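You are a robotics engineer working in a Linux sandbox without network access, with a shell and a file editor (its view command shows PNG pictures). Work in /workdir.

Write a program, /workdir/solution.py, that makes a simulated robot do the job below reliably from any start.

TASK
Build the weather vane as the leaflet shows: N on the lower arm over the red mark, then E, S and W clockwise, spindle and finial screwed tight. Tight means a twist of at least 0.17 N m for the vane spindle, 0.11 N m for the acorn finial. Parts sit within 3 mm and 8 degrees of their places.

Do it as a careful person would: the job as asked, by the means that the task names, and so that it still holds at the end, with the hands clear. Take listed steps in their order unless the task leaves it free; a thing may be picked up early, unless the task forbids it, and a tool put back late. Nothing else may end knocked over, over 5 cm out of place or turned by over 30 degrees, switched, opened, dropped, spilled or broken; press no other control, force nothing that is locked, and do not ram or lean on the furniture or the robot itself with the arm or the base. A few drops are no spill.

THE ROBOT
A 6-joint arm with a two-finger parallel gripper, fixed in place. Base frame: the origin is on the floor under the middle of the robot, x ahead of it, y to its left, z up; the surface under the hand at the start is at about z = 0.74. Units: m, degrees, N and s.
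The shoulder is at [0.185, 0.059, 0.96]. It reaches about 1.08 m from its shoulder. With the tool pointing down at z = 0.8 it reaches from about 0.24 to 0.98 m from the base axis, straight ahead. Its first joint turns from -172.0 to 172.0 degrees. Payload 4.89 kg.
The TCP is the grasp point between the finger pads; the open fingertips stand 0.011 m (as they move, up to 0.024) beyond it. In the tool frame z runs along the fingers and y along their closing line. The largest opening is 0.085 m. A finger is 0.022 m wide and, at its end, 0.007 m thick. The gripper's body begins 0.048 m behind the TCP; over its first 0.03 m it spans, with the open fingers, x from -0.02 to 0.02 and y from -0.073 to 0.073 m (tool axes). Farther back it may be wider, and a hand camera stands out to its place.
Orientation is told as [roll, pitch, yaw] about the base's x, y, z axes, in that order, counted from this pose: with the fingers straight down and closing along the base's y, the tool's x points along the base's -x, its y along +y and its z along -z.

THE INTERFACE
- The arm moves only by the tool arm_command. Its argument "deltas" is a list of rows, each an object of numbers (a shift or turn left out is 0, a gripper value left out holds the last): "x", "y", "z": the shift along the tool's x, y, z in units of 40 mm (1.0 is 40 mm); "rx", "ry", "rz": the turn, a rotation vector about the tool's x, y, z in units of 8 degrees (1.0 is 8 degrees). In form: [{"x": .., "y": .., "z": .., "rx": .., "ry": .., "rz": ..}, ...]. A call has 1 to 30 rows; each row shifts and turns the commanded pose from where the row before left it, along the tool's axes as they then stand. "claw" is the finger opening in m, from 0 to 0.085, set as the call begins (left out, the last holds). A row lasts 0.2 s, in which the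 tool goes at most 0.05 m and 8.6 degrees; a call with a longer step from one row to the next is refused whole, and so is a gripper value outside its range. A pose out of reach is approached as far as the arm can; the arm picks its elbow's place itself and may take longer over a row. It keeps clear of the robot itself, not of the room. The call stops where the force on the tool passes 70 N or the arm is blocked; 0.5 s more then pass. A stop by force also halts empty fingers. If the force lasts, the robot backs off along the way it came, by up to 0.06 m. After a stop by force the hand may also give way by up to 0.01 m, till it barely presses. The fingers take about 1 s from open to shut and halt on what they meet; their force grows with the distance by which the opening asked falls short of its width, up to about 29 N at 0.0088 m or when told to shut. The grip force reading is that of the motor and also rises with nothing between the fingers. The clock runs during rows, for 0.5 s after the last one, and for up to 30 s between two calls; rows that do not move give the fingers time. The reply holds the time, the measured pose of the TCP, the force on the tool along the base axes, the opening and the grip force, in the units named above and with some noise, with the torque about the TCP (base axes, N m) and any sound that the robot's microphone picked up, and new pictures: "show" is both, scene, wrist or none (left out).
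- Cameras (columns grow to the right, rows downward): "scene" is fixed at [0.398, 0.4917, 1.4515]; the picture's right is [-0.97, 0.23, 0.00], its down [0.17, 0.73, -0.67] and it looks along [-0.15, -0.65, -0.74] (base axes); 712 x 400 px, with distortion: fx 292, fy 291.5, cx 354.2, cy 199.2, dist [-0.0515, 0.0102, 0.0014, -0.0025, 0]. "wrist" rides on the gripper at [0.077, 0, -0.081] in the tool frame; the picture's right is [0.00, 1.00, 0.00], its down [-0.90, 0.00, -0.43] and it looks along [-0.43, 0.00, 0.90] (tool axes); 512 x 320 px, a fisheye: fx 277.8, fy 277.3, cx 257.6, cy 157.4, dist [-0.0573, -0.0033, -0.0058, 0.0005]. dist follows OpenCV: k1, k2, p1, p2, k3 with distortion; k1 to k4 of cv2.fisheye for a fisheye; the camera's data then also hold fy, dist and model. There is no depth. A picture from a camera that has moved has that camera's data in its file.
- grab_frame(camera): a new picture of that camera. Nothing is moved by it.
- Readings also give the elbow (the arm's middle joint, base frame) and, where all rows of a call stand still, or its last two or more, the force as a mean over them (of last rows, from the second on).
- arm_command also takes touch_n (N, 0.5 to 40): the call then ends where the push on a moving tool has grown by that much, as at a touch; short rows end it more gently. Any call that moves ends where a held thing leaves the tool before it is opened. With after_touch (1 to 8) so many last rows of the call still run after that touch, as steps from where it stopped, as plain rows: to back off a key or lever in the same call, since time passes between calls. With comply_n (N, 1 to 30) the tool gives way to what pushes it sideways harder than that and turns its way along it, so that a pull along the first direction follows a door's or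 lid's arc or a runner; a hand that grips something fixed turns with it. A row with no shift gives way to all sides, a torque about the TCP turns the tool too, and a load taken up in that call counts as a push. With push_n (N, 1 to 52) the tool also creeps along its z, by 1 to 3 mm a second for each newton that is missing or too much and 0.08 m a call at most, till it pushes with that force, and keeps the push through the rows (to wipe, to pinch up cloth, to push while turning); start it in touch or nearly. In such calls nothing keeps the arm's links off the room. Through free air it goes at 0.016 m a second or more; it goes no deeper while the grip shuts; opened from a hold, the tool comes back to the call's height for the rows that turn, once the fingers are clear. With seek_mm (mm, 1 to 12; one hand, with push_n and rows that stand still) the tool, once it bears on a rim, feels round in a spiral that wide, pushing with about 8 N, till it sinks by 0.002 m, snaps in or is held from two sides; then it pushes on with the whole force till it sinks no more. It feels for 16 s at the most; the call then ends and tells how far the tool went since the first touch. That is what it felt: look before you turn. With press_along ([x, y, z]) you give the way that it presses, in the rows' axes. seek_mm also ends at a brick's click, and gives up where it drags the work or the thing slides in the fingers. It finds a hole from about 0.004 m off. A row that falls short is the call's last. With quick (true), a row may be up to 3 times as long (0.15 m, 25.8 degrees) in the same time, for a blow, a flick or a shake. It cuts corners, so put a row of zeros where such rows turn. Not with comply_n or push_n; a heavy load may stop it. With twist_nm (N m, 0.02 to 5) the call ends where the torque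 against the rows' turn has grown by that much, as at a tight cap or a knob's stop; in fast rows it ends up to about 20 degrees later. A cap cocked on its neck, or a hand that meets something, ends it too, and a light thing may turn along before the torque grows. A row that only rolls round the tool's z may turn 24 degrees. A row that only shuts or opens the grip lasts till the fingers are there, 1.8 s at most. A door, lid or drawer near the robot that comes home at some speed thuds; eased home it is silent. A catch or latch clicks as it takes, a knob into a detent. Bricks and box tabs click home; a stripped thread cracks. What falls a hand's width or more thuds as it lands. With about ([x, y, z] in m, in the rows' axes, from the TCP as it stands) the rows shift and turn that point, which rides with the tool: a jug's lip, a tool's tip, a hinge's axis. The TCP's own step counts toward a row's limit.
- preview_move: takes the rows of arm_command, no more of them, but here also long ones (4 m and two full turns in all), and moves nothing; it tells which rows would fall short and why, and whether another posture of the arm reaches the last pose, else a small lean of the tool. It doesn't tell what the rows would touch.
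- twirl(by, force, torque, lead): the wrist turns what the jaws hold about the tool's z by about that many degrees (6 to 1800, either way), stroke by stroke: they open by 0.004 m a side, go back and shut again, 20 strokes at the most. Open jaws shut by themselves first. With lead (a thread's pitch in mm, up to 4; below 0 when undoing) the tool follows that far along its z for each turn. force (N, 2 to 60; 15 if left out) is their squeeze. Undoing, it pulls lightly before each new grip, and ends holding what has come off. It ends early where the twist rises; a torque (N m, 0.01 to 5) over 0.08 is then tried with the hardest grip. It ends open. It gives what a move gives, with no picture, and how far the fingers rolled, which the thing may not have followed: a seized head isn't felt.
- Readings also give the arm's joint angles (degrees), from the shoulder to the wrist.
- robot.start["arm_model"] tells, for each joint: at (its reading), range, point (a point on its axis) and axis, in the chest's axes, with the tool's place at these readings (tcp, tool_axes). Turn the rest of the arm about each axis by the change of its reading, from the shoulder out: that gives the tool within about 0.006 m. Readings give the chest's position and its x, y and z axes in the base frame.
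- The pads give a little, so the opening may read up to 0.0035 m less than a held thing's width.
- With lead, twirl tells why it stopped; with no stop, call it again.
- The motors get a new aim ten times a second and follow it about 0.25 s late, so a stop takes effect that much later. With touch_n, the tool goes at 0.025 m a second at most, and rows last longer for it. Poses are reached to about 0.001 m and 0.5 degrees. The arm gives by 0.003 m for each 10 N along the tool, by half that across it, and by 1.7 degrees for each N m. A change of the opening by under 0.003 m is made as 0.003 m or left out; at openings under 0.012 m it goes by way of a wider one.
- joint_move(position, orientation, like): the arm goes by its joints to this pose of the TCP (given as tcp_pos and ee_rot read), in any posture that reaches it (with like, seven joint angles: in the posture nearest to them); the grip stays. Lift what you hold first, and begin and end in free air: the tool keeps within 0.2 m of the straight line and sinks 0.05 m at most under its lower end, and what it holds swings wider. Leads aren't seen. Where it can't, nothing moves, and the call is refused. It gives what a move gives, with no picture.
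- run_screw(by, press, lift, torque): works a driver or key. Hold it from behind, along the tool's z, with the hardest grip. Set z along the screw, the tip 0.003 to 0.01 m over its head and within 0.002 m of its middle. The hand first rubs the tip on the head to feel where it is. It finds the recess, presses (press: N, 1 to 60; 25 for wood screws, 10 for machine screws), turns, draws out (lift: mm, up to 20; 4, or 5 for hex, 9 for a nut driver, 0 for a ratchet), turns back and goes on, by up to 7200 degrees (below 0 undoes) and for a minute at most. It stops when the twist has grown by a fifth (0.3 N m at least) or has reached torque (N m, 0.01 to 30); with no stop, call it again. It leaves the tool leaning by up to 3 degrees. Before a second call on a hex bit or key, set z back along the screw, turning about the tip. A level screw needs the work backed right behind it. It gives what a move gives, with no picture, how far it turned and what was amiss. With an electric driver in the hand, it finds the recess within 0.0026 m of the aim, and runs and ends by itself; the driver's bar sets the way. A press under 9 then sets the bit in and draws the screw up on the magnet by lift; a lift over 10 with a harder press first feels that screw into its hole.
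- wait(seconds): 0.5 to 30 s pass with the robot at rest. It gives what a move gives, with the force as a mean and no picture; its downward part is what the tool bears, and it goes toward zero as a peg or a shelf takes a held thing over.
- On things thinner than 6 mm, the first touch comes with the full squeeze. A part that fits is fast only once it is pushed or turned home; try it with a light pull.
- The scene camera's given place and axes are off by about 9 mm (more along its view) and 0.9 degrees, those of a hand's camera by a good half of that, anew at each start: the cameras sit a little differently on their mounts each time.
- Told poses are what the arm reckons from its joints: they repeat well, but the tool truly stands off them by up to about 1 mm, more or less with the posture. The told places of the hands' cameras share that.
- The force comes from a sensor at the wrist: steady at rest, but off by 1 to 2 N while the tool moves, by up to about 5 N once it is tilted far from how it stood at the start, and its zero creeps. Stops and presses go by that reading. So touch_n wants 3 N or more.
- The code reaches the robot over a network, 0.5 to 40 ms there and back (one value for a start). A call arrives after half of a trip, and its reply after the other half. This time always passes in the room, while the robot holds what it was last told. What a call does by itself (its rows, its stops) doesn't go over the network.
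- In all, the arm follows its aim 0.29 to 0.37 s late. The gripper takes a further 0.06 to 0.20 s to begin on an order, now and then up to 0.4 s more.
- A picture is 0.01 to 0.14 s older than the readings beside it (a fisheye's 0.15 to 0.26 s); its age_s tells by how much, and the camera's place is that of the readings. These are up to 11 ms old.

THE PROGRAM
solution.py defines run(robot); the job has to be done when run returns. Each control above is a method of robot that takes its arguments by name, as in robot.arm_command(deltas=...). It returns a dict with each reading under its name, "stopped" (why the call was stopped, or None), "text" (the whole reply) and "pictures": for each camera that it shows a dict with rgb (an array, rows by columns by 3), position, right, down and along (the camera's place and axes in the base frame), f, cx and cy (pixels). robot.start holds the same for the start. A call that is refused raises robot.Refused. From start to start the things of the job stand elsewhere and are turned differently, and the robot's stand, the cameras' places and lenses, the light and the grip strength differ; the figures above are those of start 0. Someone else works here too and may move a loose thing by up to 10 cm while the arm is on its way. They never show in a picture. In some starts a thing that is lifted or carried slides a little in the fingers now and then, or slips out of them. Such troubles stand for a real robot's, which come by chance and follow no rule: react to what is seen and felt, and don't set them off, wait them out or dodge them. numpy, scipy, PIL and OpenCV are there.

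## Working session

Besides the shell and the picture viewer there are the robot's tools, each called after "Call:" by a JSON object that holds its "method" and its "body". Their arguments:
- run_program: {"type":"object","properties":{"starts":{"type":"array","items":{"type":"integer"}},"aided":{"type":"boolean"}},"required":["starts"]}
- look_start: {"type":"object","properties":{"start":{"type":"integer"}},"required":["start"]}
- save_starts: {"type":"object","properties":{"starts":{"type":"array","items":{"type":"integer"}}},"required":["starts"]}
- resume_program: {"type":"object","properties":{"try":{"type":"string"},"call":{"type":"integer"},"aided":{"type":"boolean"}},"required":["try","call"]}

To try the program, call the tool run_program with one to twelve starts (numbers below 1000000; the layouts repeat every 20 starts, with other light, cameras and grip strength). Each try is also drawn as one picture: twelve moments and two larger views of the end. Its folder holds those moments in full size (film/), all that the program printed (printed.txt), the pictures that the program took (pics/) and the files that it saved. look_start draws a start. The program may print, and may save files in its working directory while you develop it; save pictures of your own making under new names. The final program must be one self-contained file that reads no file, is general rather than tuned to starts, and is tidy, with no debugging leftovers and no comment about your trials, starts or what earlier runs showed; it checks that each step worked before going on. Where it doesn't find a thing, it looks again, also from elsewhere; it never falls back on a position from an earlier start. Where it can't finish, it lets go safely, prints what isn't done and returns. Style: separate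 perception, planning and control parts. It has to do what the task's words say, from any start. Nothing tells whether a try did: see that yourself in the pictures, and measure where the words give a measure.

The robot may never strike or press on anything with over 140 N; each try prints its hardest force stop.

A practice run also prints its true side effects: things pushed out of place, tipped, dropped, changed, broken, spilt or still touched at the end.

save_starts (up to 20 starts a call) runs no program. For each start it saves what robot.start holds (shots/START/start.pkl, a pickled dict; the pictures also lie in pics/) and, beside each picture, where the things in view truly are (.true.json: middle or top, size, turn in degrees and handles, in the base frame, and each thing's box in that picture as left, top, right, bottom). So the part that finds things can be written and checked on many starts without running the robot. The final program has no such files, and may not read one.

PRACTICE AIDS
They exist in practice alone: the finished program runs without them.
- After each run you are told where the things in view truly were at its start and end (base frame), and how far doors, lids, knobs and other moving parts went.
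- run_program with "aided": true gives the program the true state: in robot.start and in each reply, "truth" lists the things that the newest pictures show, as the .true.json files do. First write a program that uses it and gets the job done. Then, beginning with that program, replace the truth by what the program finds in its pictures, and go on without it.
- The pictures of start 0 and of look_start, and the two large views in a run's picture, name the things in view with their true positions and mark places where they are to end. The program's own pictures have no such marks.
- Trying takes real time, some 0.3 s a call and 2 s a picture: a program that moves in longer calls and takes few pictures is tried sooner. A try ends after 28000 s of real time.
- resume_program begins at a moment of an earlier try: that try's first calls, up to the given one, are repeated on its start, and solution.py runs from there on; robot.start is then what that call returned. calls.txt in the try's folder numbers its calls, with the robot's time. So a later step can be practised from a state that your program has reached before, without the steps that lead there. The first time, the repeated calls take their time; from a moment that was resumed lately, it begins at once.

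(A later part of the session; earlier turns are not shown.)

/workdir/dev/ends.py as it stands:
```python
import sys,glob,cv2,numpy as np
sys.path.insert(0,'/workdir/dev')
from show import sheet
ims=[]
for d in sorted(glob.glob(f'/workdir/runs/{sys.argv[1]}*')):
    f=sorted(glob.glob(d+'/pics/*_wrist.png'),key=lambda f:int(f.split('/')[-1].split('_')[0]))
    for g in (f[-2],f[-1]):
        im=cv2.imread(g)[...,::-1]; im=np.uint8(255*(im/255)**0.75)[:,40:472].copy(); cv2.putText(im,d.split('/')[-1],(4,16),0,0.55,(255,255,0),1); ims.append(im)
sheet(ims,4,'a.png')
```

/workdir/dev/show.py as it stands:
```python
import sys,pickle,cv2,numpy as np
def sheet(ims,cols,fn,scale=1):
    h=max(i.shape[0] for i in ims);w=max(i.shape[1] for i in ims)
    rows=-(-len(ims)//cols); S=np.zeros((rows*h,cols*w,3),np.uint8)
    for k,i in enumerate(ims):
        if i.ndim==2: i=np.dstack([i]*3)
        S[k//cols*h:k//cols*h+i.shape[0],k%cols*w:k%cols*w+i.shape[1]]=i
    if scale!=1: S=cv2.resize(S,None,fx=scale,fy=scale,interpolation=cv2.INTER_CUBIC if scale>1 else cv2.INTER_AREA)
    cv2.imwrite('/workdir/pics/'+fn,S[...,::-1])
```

Call:
{"method": "run_program", "body": {"starts": [153,154,155,156,157,158]}}

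```text
start 153: the program ran to its end; ended at 1538 s after 579 calls; force stops 0; side effects: none; picture: runs/044_start153/film.png
truly, at the start (base frame, m): vane foot middle [0.521, -0.355, 0.803], turned -25.0 degrees; iron skirt middle [0.474, -0.164, 0.751], turned 72.0 degrees; large copper ball middle [0.394, -0.288, 0.761], turned -29.0 degrees; wide brass collar middle [0.313, -0.444, 0.748], turned -12.0 degrees; compass arm middle [0.967, -0.108, 0.757], turned -151.0 degrees; compass arm middle [0.877, -0.232, 0.762], turned -150.0 degrees; iron washer middle [0.634, -0.46, 0.744], turned 94.0 degrees; small copper ball middle [0.419, -0.484, 0.754], turned -132.0 degrees; small brass ring middle [0.627, -0.536, 0.744], turned 56.0 degrees; vane arrow middle [0.429, -0.738, 0.769], turned -73.0 degrees; small brass ring middle [0.305, -0.373, 0.744], turned 37.0 degrees; east letter middle [0.805, -0.086, 0.78], turned -145.0 degrees; north letter middle [0.748, -0.127, 0.78], turned -145.0 degrees; west letter middle [0.691, -0.167, 0.78], turned -145.0 degrees; south letter middle [0.634, -0.207, 0.78], turned -145.0 degrees; vane spindle middle [0.24, -0.663, 0.794], turned -98.0 degrees
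truly, at the end (base frame, m): vane foot middle [0.521, -0.355, 0.803], turned -25.0 degrees; iron skirt middle [0.521, -0.355, 0.763], turned 61.0 degrees; large copper ball middle [0.521, -0.355, 0.795], turned -21.0 degrees; compass arm middle [0.521, -0.355, 0.85], turned 66.0 degrees; compass arm middle [0.521, -0.355, 0.842], turned 156.0 degrees; iron washer middle [0.52, -0.355, 0.852], turned 69.0 degrees; small copper ball middle [0.521, -0.355, 0.9], turned -151.0 degrees; vane arrow middle [0.539, -0.364, 0.95], turned -26.0 degrees; small brass ring middle [0.521, -0.355, 0.95], turned 57.0 degrees; east letter middle [0.477, -0.451, 0.876], turned 65.0 degrees; north letter middle [0.616, -0.398, 0.868], turned -25.0 degrees; west letter middle [0.564, -0.26, 0.876], turned 65.0 degrees; south letter middle [0.425, -0.312, 0.868], turned -24.0 degrees; vane spindle middle [0.521, -0.355, 0.909], turned -96.0 degrees; acorn finial middle [0.521, -0.355, 0.975], turned -131.0 degrees
The weather vane is built.

start 154: the program ran to its end; ended at 1676 s after 678 calls; force stops 0; side effects: none; picture: runs/044_start154/film.png
truly, at the start (base frame, m): vane foot middle [0.459, -0.366, 0.803], turned 50.0 degrees; iron skirt middle [0.236, -0.586, 0.751], turned -126.0 degrees; large copper ball middle [0.289, -0.695, 0.761], turned -69.0 degrees; wide brass collar middle [0.585, -0.576, 0.748], turned -37.0 degrees; compass arm middle [0.756, -0.201, 0.75], turned 41.0 degrees; compass arm middle [0.8, -0.334, 0.762], turned -113.0 degrees; iron washer middle [0.453, -0.568, 0.744], turned 98.0 degrees; small copper ball middle [0.392, -0.516, 0.754], turned 69.0 degrees; small brass ring middle [0.324, -0.593, 0.744],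 turned -111.0 degrees; vane arrow middle [0.512, -0.582, 0.768], turned 44.0 degrees; small brass ring middle [0.512, -0.829, 0.744], turned 84.0 degrees; east letter middle [0.706, -0.133, 0.78], turned -133.0 degrees; north letter middle [0.658, -0.184, 0.78], turned -133.0 degrees; west letter middle [0.61, -0.235, 0.78], turned -133.0 degrees; south letter middle [0.563, -0.287, 0.78], turned -133.0 degrees; vane spindle middle [0.166, -0.61, 0.794], turned -144.0 degrees
truly, at the end (base frame, m): vane foot middle [0.46, -0.365, 0.803], turned 49.0 degrees; iron skirt middle [0.459, -0.366, 0.763], turned -74.0 degrees; large copper ball middle [0.46, -0.366, 0.795], turned -48.0 degrees; compass arm middle [0.46, -0.365, 0.842], turned -131.0 degrees; compass arm middle [0.46, -0.365, 0.85], turned -41.0 degrees; iron washer middle [0.46, -0.364, 0.852], turned 112.0 degrees; small copper ball middle [0.46, -0.365, 0.9], turned 90.0 degrees; small brass ring middle [0.459, -0.365, 0.918], turned -92.0 degrees; vane arrow middle [0.474, -0.35, 0.95], turned 48.0 degrees; small brass ring middle [0.46, -0.366, 0.95], turned 57.0 degrees; east letter middle [0.539, -0.435, 0.876], turned 139.0 degrees; north letter middle [0.529, -0.287, 0.868], turned 46.0 degrees; west letter middle [0.381, -0.295, 0.876], turned 139.0 degrees; south letter middle [0.39, -0.444, 0.868], turned 48.0 degrees; vane spindle middle [0.46, -0.365, 0.909], turned -124.0 degrees; acorn finial middle [0.46, -0.365, 0.975], turned -54.0 degrees
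The weather vane is built.

start 155: the program ran to its end; ended at 2335 s after 827 calls; force stops 0; side effects: none; picture: runs/044_start155/film.png
truly, at the start (base frame, m): vane foot middle [0.552, -0.276, 0.803], turned 90.0 degrees; iron skirt middle [0.322, -0.321, 0.751], turned -16.0 degrees; large copper ball middle [0.45, -0.088, 0.761], turned -164.0 degrees; wide brass collar middle [0.192, -0.37, 0.748], turned 77.0 degrees; compass arm middle [0.79, -0.116, 0.762], turned -152.0 degrees; compass arm middle [0.858, -0.147, 0.762], turned -136.0 degrees; iron washer middle [0.34, -0.223, 0.744], turned 110.0 degrees; small copper ball middle [0.31, -0.596, 0.754], turned 6.0 degrees; small brass ring middle [0.243, -0.388, 0.744], turned 146.0 degrees; vane arrow middle [0.437, -0.513, 0.78], turned 145.0 degrees; small brass ring middle [0.258, -0.473, 0.744], turned 74.0 degrees; east letter middle [0.732, 0.054, 0.78], turned -141.0 degrees; north letter middle [0.677, 0.01, 0.78], turned -141.0 degrees; west letter middle [0.623, -0.033, 0.78], turned -141.0 degrees; south letter middle [0.568, -0.077, 0.78], turned -141.0 degrees; vane spindle middle [0.21, -0.444, 0.794], turned -144.0 degrees
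truly, at the end (base frame, m): vane foot middle [0.551, -0.276, 0.803], turned 90.0 degrees; iron skirt middle [0.551, -0.277, 0.763], turned -8.0 degrees; large copper ball middle [0.551, -0.276, 0.795], turned -153.0 degrees; compass arm middle [0.551, -0.276, 0.842], turned 90.0 degrees; compass arm middle [0.551, -0.276, 0.85], turned -180.0 degrees; iron washer middle [0.551, -0.276, 0.852], turned 126.0 degrees; small copper ball middle [0.551, -0.276, 0.9], turned 34.0 degrees; small brass ring middle [0.551, -0.276, 0.95], turned 179.0 degrees; vane arrow middle [0.552, -0.255, 0.95], turned 89.0 degrees; small brass ring middle [0.551, -0.276, 0.918], turned 117.0 degrees; east letter middle [0.656, -0.276, 0.876], turned 178.0 degrees; north letter middle [0.551, -0.171, 0.868], turned 91.0 degrees; west letter middle [0.446, -0.277, 0.876], turned 178.0 degrees; south letter middle [0.552, -0.381, 0.868], turned 89.0 degrees; vane spindle middle [0.551, -0.276, 0.909], turned -111.0 degrees; acorn finial middle [0.551, -0.276, 0.975], turned -128.0 degrees
The iron skirt: the iron skirt left the fingers.
The iron skirt: a move stopped: stopped in row 1: the held thing left the tool; the commanded pose is now the measured one.
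The iron skirt: the iron skirt is no longer where it was.
The iron skirt: the fingers shut to 0 mm, not to 52 mm.
The large copper ball: the large copper ball left the fingers.
The small brass ring: the small brass ring left the fingers.
The weather vane is built.

start 156: the program ran to its end; ended at 1808 s after 638 calls; force stops 0; side effects: none; picture: runs/044_start156/film.png
truly, at the start (base frame, m): vane foot middle [0.412, -0.352, 0.803], turned -134.0 degrees; iron skirt middle [0.625, -0.379, 0.751], turned -19.0 degrees; large copper ball middle [0.189, -0.445, 0.761], turned -109.0 degrees; wide brass collar middle [0.247, -0.382, 0.748], turned -147.0 degrees; compass arm middle [0.499, -0.237, 0.75], turned -47.0 degrees; compass arm middle [0.924, -0.133, 0.759], turned 42.0 degrees; iron washer middle [0.412, -0.187, 0.744], turned 119.0 degrees; small copper ball middle [0.337, -0.269, 0.754], turned -153.0 degrees; small brass ring middle [0.548, -0.469, 0.744], turned 132.0 degrees; vane arrow middle [0.461, -0.683, 0.768], turned -45.0 degrees; small brass ring middle [0.427, -0.532, 0.744], turned 132.0 degrees; east letter middle [0.667, -0.021, 0.78], turned -114.0 degrees; north letter middle [0.639, -0.086, 0.78], turned -114.0 degrees; west letter middle [0.611, -0.15, 0.78], turned -114.0 degrees; south letter middle [0.583, -0.214, 0.78], turned -114.0 degrees; vane spindle middle [0.348, -0.66, 0.794], turned -97.0 degrees
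truly, at the end (base frame, m): vane foot middle [0.411, -0.349, 0.803], turned -135.0 degrees; iron skirt middle [0.411, -0.349, 0.763], turned -34.0 degrees; large copper ball middle [0.41, -0.349, 0.795], turned -76.0 degrees; wide brass collar middle [0.411, -0.349, 0.823], turned -119.0 degrees; compass arm middle [0.411, -0.349, 0.842], turned -135.0 degrees; compass arm middle [0.411, -0.349, 0.85], turned -45.0 degrees; iron washer middle [0.411, -0.349, 0.852], turned 104.0 degrees; small copper ball middle [0.411, -0.349, 0.9], turned -161.0 degrees; small brass ring middle [0.41, -0.349, 0.95], turned 70.0 degrees; vane arrow middle [0.396, -0.364, 0.95], turned -134.0 degrees; small brass ring middle [0.41, -0.349, 0.918], turned 132.0 degrees; east letter middle [0.336, -0.275, 0.876], turned -45.0 degrees; north letter middle [0.337, -0.423, 0.868], turned -135.0 degrees; west letter middle [0.485, -0.423, 0.876], turned -45.0 degrees; south letter middle [0.485, -0.276, 0.868], turned -135.0 degrees; vane spindle middle [0.411, -0.349, 0.909], turned -98.0 degrees
The iron skirt: the iron skirt left the fingers.
The compass arm: the small brass ring left the fingers.
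The small copper ball: the small copper ball left the fingers.
The weather vane is built.

start 157: the program ran to its end; ended at 1578 s after 586 calls; force stops 0; side effects: none; picture: runs/044_start157/film.png
truly, at the start (base frame, m): vane foot middle [0.411, -0.413, 0.803], turned -136.0 degrees; iron skirt middle [0.15, -0.659, 0.751], turned -46.0 degrees; large copper ball middle [0.259, -0.565, 0.761], turned -84.0 degrees; wide brass collar middle [0.336, -0.534, 0.748], turned -122.0 degrees; compass arm middle [0.64, -0.132, 0.75], turned -136.0 degrees; compass arm middle [0.801, -0.371, 0.762], turned -129.0 degrees; iron washer middle [0.51, -0.483, 0.744], turned 39.0 degrees; small copper ball middle [0.59, -0.521, 0.754], turned -10.0 degrees; small brass ring middle [0.294, -0.656, 0.744], turned 133.0 degrees; vane arrow middle [0.359, -0.728, 0.78], turned -150.0 degrees; small brass ring middle [0.461, -0.509, 0.744], turned 63.0 degrees; east letter middle [0.747, -0.173, 0.78], turned -134.0 degrees; north letter middle [0.698, -0.224, 0.78], turned -134.0 degrees; west letter middle [0.65, -0.274, 0.78], turned -134.0 degrees; south letter middle [0.602, -0.325, 0.78], turned -134.0 degrees; vane spindle middle [0.213, -0.71, 0.794], turned -168.0 degrees
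truly, at the end (base frame, m): vane foot middle [0.408, -0.412, 0.803], turned -136.0 degrees; iron skirt middle [0.408, -0.412, 0.763], turned -16.0 degrees; large copper ball middle [0.408, -0.412, 0.795], turned -52.0 degrees; wide brass collar middle [0.408, -0.412, 0.823], turned -103.0 degrees; compass arm middle [0.408, -0.412, 0.842], turned 44.0 degrees; compass arm middle [0.408, -0.412, 0.85], turned 134.0 degrees; iron washer middle [0.407, -0.413, 0.852], turned 34.0 degrees; small copper ball middle [0.408, -0.412, 0.9], turned -15.0 degrees; small brass ring middle [0.407, -0.412, 0.95], turned 100.0 degrees; vane arrow middle [0.392, -0.426, 0.95], turned -138.0 degrees; east letter middle [0.334, -0.337, 0.876], turned -45.0 degrees; north letter middle [0.333, -0.485, 0.868], turned -136.0 degrees; west letter middle [0.481, -0.487, 0.876], turned -45.0 degrees; south letter middle [0.483, -0.339, 0.868], turned -136.0 degrees; vane spindle middle [0.408, -0.412, 0.909], turned -161.0 degrees; acorn finial middle [0.408, -0.412, 0.975], turned -84.0 degrees
The weather vane is built.

start 158: the program ran to its end; ended at 1664 s after 586 calls; force stops 0; side effects: none; picture: runs/044_start158/film.png
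truly, at the start (base frame, m): vane foot middle [0.439, -0.398, 0.803], turned -31.0 degrees; iron skirt middle [0.351, -0.296, 0.751], turned -163.0 degrees; large copper ball middle [0.236, -0.694, 0.761], turned 117.0 degrees; wide brass collar middle [0.171, -0.534, 0.748], turned 98.0 degrees; compass arm middle [0.67, -0.235, 0.75], turned -143.0 degrees; compass arm middle [0.681, -0.352, 0.76], turned 37.0 degrees; iron washer middle [0.513, -0.543, 0.744], turned -87.0 degrees; small copper ball middle [0.524, -0.706, 0.754], turned 81.0 degrees; small brass ring middle [0.289, -0.382, 0.744], turned 0.0 degrees; vane arrow middle [0.326, -0.534, 0.768], turned 132.0 degrees; small brass ring middle [0.116, -0.572, 0.744], turned 113.0 degrees; east letter middle [0.575, -0.062, 0.78], turned -135.0 degrees; north letter middle [0.525, -0.111, 0.78], turned -135.0 degrees; west letter middle [0.475, -0.16, 0.78], turned -135.0 degrees; south letter middle [0.425, -0.21, 0.78], turned -135.0 degrees; vane spindle middle [0.253, -0.622, 0.794], turned -124.0 degrees
truly, at the end (base frame, m): vane foot middle [0.44, -0.397, 0.803], turned -31.0 degrees; iron skirt middle [0.44, -0.397, 0.763], turned -160.0 degrees; large copper ball middle [0.441, -0.397, 0.795], turned 131.0 degrees; compass arm middle [0.44, -0.397, 0.85], turned 59.0 degrees; compass arm middle [0.441, -0.397, 0.842], turned -31.0 degrees; iron washer middle [0.441, -0.397, 0.852], turned -103.0 degrees; small copper ball middle [0.44, -0.397, 0.9], turned 122.0 degrees; small brass ring middle [0.44, -0.397, 0.918], turned 28.0 degrees; vane arrow middle [0.458, -0.409, 0.95], turned -34.0 degrees; small brass ring middle [0.44, -0.397, 0.95], turned 153.0 degrees; east letter middle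 [0.386, -0.487, 0.876], turned 59.0 degrees; north letter middle [0.531, -0.452, 0.868], turned -31.0 degrees; west letter middle [0.495, -0.307, 0.876], turned 59.0 degrees; south letter middle [0.351, -0.343, 0.868], turned -31.0 degrees; vane spindle middle [0.44, -0.397, 0.909], turned -110.0 degrees; acorn finial middle [0.44, -0.397, 0.975], turned -139.0 degrees
The weather vane is built.
```

```bash
cd /workdir; cp solution.py dev/clean_v5.py; cp -r src dev/src_v5; python3 dev/ends.py 044
```

```text
(no output)
```

View /workdir/pics/a.png

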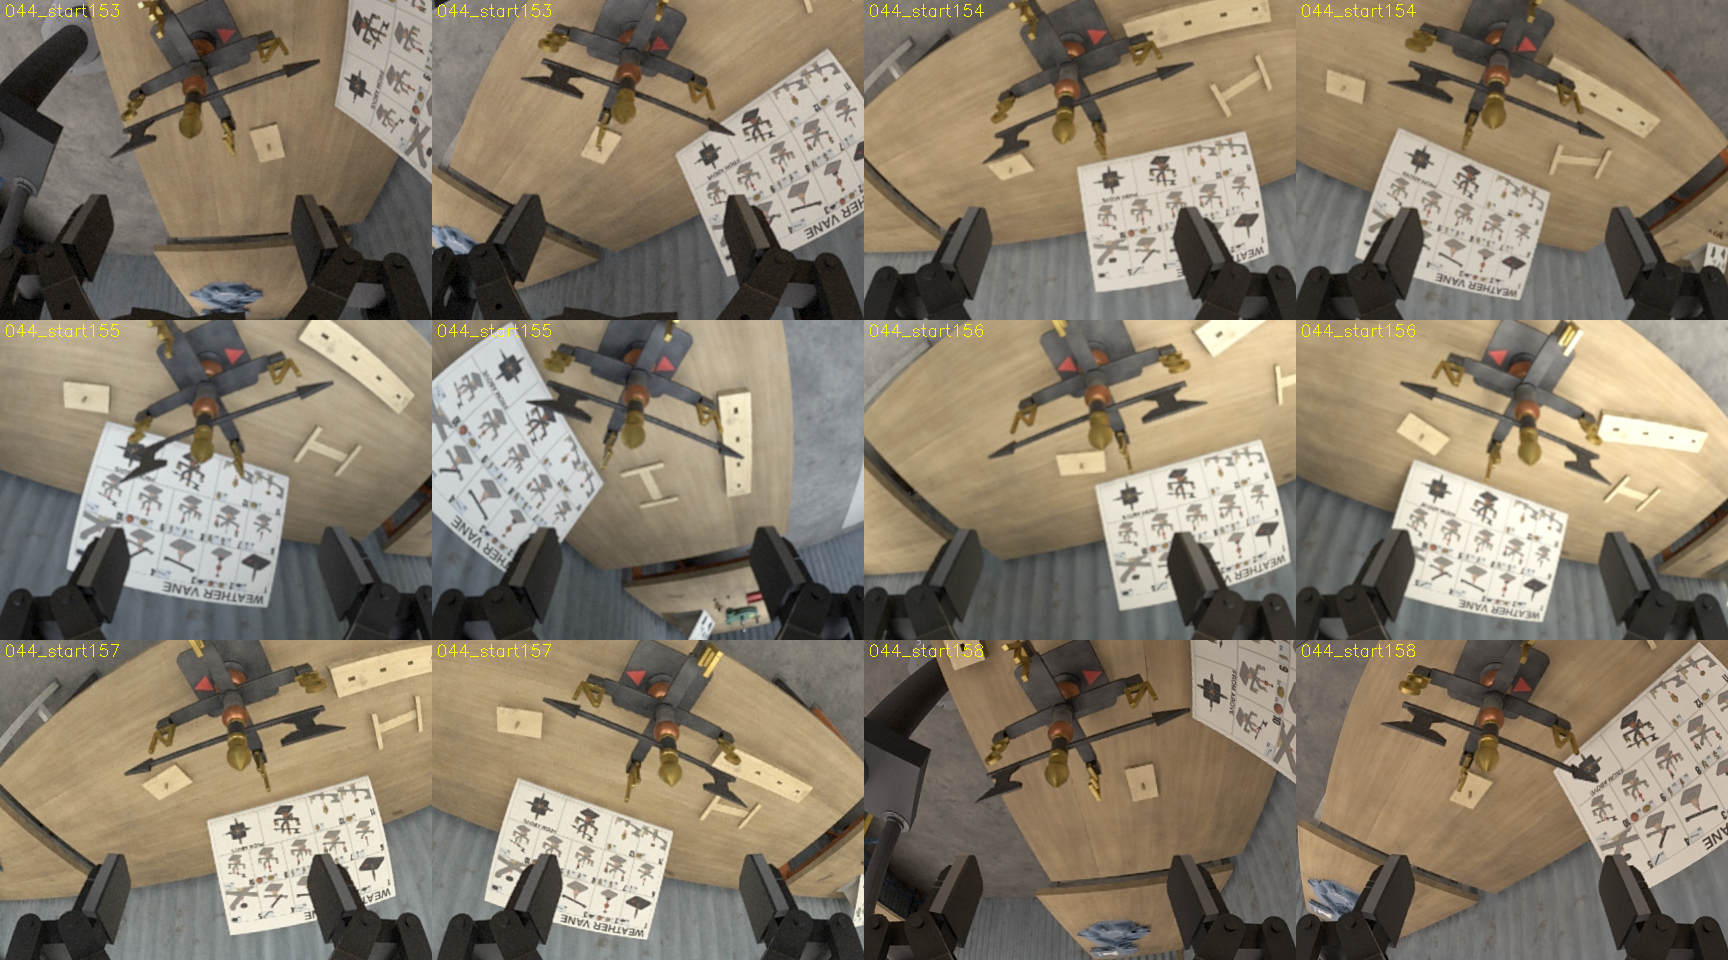

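Call:
{"method": "run_program", "body": {"starts": [160,161,163,169]}}

```text
start 160: the program ran to its end; ended at 1993 s after 778 calls; force stops 0; side effects: none; picture: runs/045_start160/film.png
truly, at the start (base frame, m): vane foot middle [0.476, -0.251, 0.803], turned -139.0 degrees; iron skirt middle [0.249, -0.338, 0.751], turned 15.0 degrees; large copper ball middle [0.328, -0.498, 0.761], turned -116.0 degrees; wide brass collar middle [0.387, -0.383, 0.748], turned 176.0 degrees; compass arm middle [0.729, -0.095, 0.762], turned -147.0 degrees; compass arm middle [0.615, -0.332, 0.75], turned 33.0 degrees; iron washer middle [0.191, -0.686, 0.744], turned 26.0 degrees; small copper ball middle [0.373, -0.171, 0.754], turned -55.0 degrees; small brass ring middle [0.279, -0.234, 0.744], turned -28.0 degrees; vane arrow middle [0.179, -0.707, 0.776], turned -116.0 degrees; small brass ring middle [0.527, -0.349, 0.744], turned -125.0 degrees; east letter middle [0.696, 0.044, 0.78], turned -126.0 degrees; north letter middle [0.655, -0.013, 0.78], turned -126.0 degrees; west letter middle [0.614, -0.069, 0.78], turned -126.0 degrees; south letter middle [0.573, -0.126, 0.78], turned -126.0 degrees; vane spindle middle [0.149, -0.561, 0.794], turned -156.0 degrees
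truly, at the end (base frame, m): vane foot middle [0.475, -0.251, 0.803], turned -139.0 degrees; iron skirt middle [0.475, -0.251, 0.763], turned 47.0 degrees; large copper ball middle [0.475, -0.251, 0.795], turned -88.0 degrees; compass arm middle [0.475, -0.251, 0.85], turned 131.0 degrees; compass arm middle [0.475, -0.251, 0.842], turned 42.0 degrees; iron washer middle [0.474, -0.251, 0.852], turned 67.0 degrees; small copper ball middle [0.475, -0.251, 0.9], turned -79.0 degrees; small brass ring middle [0.475, -0.251, 0.918], turned -3.0 degrees; vane arrow middle [0.46, -0.265, 0.95], turned -139.0 degrees; small brass ring middle [0.475, -0.251, 0.95], turned -68.0 degrees; east letter middle [0.406, -0.172, 0.876], turned -49.0 degrees; north letter middle [0.397, -0.321, 0.868], turned -139.0 degrees; west letter middle [0.543, -0.33, 0.876], turned -49.0 degrees; south letter middle [0.554, -0.182, 0.868], turned -139.0 degrees; vane spindle middle [0.475, -0.251, 0.909], turned -137.0 degrees; acorn finial middle [0.475, -0.251, 0.975], turned -88.0 degrees
The small copper ball: the small copper ball is no longer where it was.
The small copper ball: the small copper ball left the fingers.
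The weather vane is built.

start 161: the program ran to its end; ended at 1823 s after 683 calls; force stops 0; side effects: none; picture: runs/045_start161/film.png
truly, at the start (base frame, m): vane foot middle [0.632, -0.376, 0.803], turned 86.0 degrees; iron skirt middle [0.462, -0.219, 0.751], turned 154.0 degrees; large copper ball middle [0.399, -0.431, 0.761], turned -54.0 degrees; wide brass collar middle [0.464, -0.402, 0.748], turned -119.0 degrees; compass arm middle [0.77, -0.145, 0.75], turned 56.0 degrees; compass arm middle [0.894, -0.224, 0.761], turned -125.0 degrees; iron washer middle [0.331, -0.401, 0.744], turned -145.0 degrees; small copper ball middle [0.261, -0.536, 0.754], turned -14.0 degrees; small brass ring middle [0.469, -0.468, 0.744], turned -16.0 degrees; vane arrow middle [0.377, -0.668, 0.771], turned 30.0 degrees; small brass ring middle [0.202, -0.578, 0.744], turned 52.0 degrees; east letter middle [0.737, -0.06, 0.78], turned -145.0 degrees; north letter middle [0.679, -0.099, 0.78], turned -145.0 degrees; west letter middle [0.621, -0.139, 0.78], turned -145.0 degrees; south letter middle [0.564, -0.179, 0.78], turned -145.0 degrees; vane spindle middle [0.225, -0.482, 0.794], turned -123.0 degrees
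truly, at the end (base frame, m): vane foot middle [0.63, -0.376, 0.803], turned 86.0 degrees; iron skirt middle [0.63, -0.376, 0.763], turned 149.0 degrees; large copper ball middle [0.63, -0.376, 0.795], turned -41.0 degrees; compass arm middle [0.63, -0.376, 0.842], turned -94.0 degrees; compass arm middle [0.63, -0.376, 0.85], turned 176.0 degrees; iron washer middle [0.629, -0.376, 0.852], turned -118.0 degrees; small copper ball middle [0.629, -0.376, 0.9], turned 31.0 degrees; small brass ring middle [0.629, -0.376, 0.95], turned -28.0 degrees; vane arrow middle [0.631, -0.355, 0.95], turned 85.0 degrees; east letter middle [0.735, -0.384, 0.876], turned 176.0 degrees; north letter middle [0.636, -0.271, 0.868], turned 85.0 degrees; west letter middle [0.525, -0.368, 0.876], turned 176.0 degrees; south letter middle [0.623, -0.481, 0.868], turned 86.0 degrees; vane spindle middle [0.63, -0.376, 0.909], turned -106.0 degrees; acorn finial middle [0.63, -0.376, 0.975], turned 44.0 degrees; vane leaflet middle [0.737, -0.651, 0.873], turned -131.0 degrees
The iron washer: the iron washer left the fingers.
The iron washer: the iron washer left the fingers.
The vane arrow: the vane arrow left the fingers.
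The small brass ring: the small brass ring left the fingers.
The acorn finial: the acorn finial left the fingers.
The weather vane is built.

start 163: the program ran to its end; ended at 1646 s after 615 calls; force stops 0; side effects: none; picture: runs/045_start163/film.png
truly, at the start (base frame, m): vane foot middle [0.666, -0.38, 0.803], turned -46.0 degrees; iron skirt middle [0.517, -0.23, 0.751], turned -21.0 degrees; large copper ball middle [0.351, -0.54, 0.761], turned 103.0 degrees; wide brass collar middle [0.244, -0.649, 0.748], turned 169.0 degrees; compass arm middle [0.811, -0.144, 0.75], turned 21.0 degrees; compass arm middle [0.887, -0.239, 0.76], turned 60.0 degrees; iron washer middle [0.442, -0.423, 0.744], turned 50.0 degrees; small copper ball middle [0.444, -0.339, 0.754], turned -49.0 degrees; small brass ring middle [0.473, -0.287, 0.744], turned -54.0 degrees; vane arrow middle [0.466, -0.689, 0.768], turned -51.0 degrees; small brass ring middle [0.619, -0.514, 0.744], turned -110.0 degrees; east letter middle [0.765, -0.03, 0.78], turned -148.0 degrees; north letter middle [0.706, -0.067, 0.78], turned -148.0 degrees; west letter middle [0.647, -0.105, 0.78], turned -148.0 degrees; south letter middle [0.587, -0.142, 0.78], turned -148.0 degrees; vane spindle middle [0.33, -0.673, 0.794], turned -133.0 degrees
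truly, at the end (base frame, m): vane foot middle [0.664, -0.38, 0.803], turned -46.0 degrees; iron skirt middle [0.664, -0.381, 0.763], turned -10.0 degrees; large copper ball middle [0.664, -0.38, 0.795], turned 131.0 degrees; compass arm middle [0.664, -0.38, 0.85], turned 44.0 degrees; compass arm middle [0.664, -0.38, 0.842], turned -46.0 degrees; iron washer middle [0.664, -0.381, 0.852], turned 56.0 degrees; small copper ball middle [0.664, -0.38, 0.9], turned -39.0 degrees; small brass ring middle [0.664, -0.38, 0.918], turned -15.0 degrees; vane arrow middle [0.678, -0.396, 0.95], turned -47.0 degrees; small brass ring middle [0.663, -0.38, 0.95], turned -101.0 degrees; east letter middle [0.588, -0.453, 0.876], turned 45.0 degrees; north letter middle [0.737, -0.455, 0.868], turned -46.0 degrees; west letter middle [0.739, -0.308, 0.876], turned 44.0 degrees; south letter middle [0.59, -0.305, 0.868], turned -46.0 degrees; vane spindle middle [0.664, -0.38, 0.909], turned -120.0 degrees; acorn finial middle [0.664, -0.38, 0.975], turned 28.0 degrees
The iron skirt: the iron skirt left the fingers.
The small brass ring: the small brass ring left the fingers.
The small brass ring: the small brass ring left the fingers.
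The weather vane is built.

start 169: the program ran to its end; ended at 1821 s after 707 calls; force stops 0; side effects: none; picture: runs/045_start169/film.png
truly, at the start (base frame, m): vane foot middle [0.537, -0.492, 0.803], turned 136.0 degrees; iron skirt middle [0.603, -0.307, 0.751], turned 152.0 degrees; large copper ball middle [0.439, -0.381, 0.761], turned 118.0 degrees; wide brass collar middle [0.262, -0.799, 0.748], turned -52.0 degrees; compass arm middle [0.822, -0.229, 0.75], turned -127.0 degrees; compass arm middle [0.951, -0.388, 0.752], turned 167.0 degrees; iron washer middle [0.37, -0.557, 0.744], turned 175.0 degrees; small copper ball middle [0.581, -0.613, 0.754], turned 73.0 degrees; small brass ring middle [0.405, -0.759, 0.744], turned 152.0 degrees; vane arrow middle [0.424, -0.757, 0.768], turned 134.0 degrees; small brass ring middle [0.699, -0.407, 0.744], turned 141.0 degrees; east letter middle [0.804, -0.089, 0.78], turned -136.0 degrees; north letter middle [0.754, -0.138, 0.78], turned -136.0 degrees; west letter middle [0.704, -0.187, 0.78], turned -136.0 degrees; south letter middle [0.654, -0.236, 0.78], turned -136.0 degrees; vane spindle middle [0.369, -0.828, 0.794], turned -128.0 degrees
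truly, at the end (base frame, m): vane foot middle [0.598, -0.461, 0.803], turned 134.0 degrees; iron skirt middle [0.598, -0.461, 0.763], turned 99.0 degrees; large copper ball middle [0.598, -0.461, 0.795], turned 130.0 degrees; compass arm middle [0.598, -0.461, 0.842], turned 134.0 degrees; compass arm middle [0.598, -0.461, 0.85], turned 44.0 degrees; iron washer middle [0.599, -0.461, 0.852], turned -161.0 degrees; small copper ball middle [0.598, -0.461, 0.9], turned 37.0 degrees; small brass ring middle [0.599, -0.461, 0.918], turned -108.0 degrees; vane arrow middle [0.584, -0.445, 0.95], turned 132.0 degrees; small brass ring middle [0.598, -0.46, 0.95], turned 140.0 degrees; east letter middle [0.674, -0.388, 0.876], turned -136.0 degrees; north letter middle [0.525, -0.386, 0.868], turned 134.0 degrees; west letter middle [0.523, -0.534, 0.876], turned -137.0 degrees; south letter middle [0.672, -0.536, 0.868], turned 134.0 degrees; vane spindle middle [0.598, -0.461, 0.909], turned -122.0 degrees; acorn finial middle [0.598, -0.461, 0.975], turned 54.0 degrees
The weather vane is built.
```

```bash
cd /workdir; python3 dev/ends.py 045; cmp solution.py dev/clean_v5.py && echo same; grep -n -i -E "open\(|pickle|truth|aided|trial|start [0-9]|imwrite|DEV|debug|run 0" solution.py | grep -v "hand.open\|def open" ; grep -n "#" solution.py | grep -v "====="
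```

```text
same
499:    def develop(self, wood):
1773:        picture.develop(self.wood)
1835:            picture.develop(self.wood)
18:# Geometry
115:# The kit: every part is a set of convex pieces, with its origin at the bottom of its hole or tenon and z up as built
320:# The gripper in the tool frame, as boxes (low corner, high corner).
395:# Perception
1152:# Planning
1595:# Control
1920:# The job
1932:        self.unconfirmed, self.denied = [], []  # where a close look and a last look have failed to show a part
2029:    # Finding a part and making it ready.
2134:    # Handling.
2220:    # Fitting.
```

View /workdir/pics/a.png

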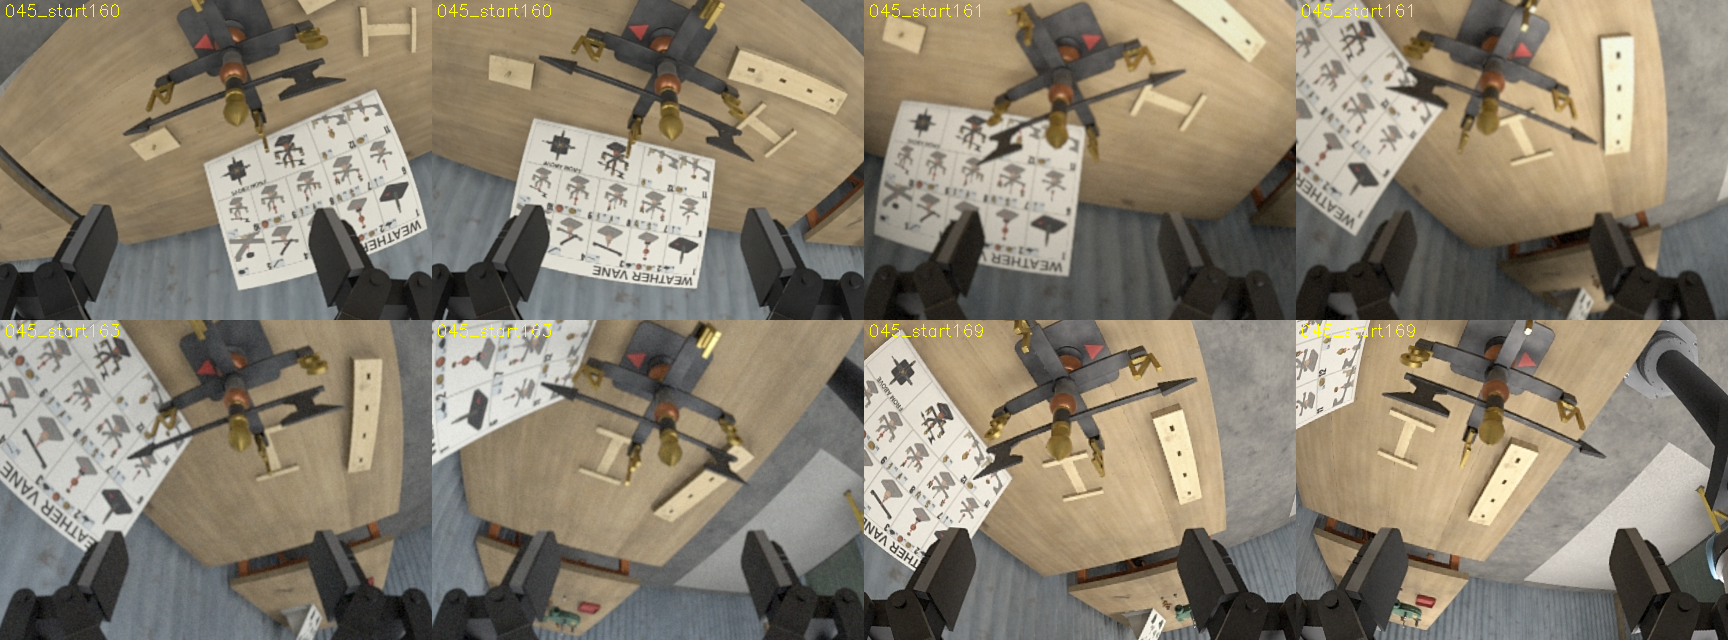

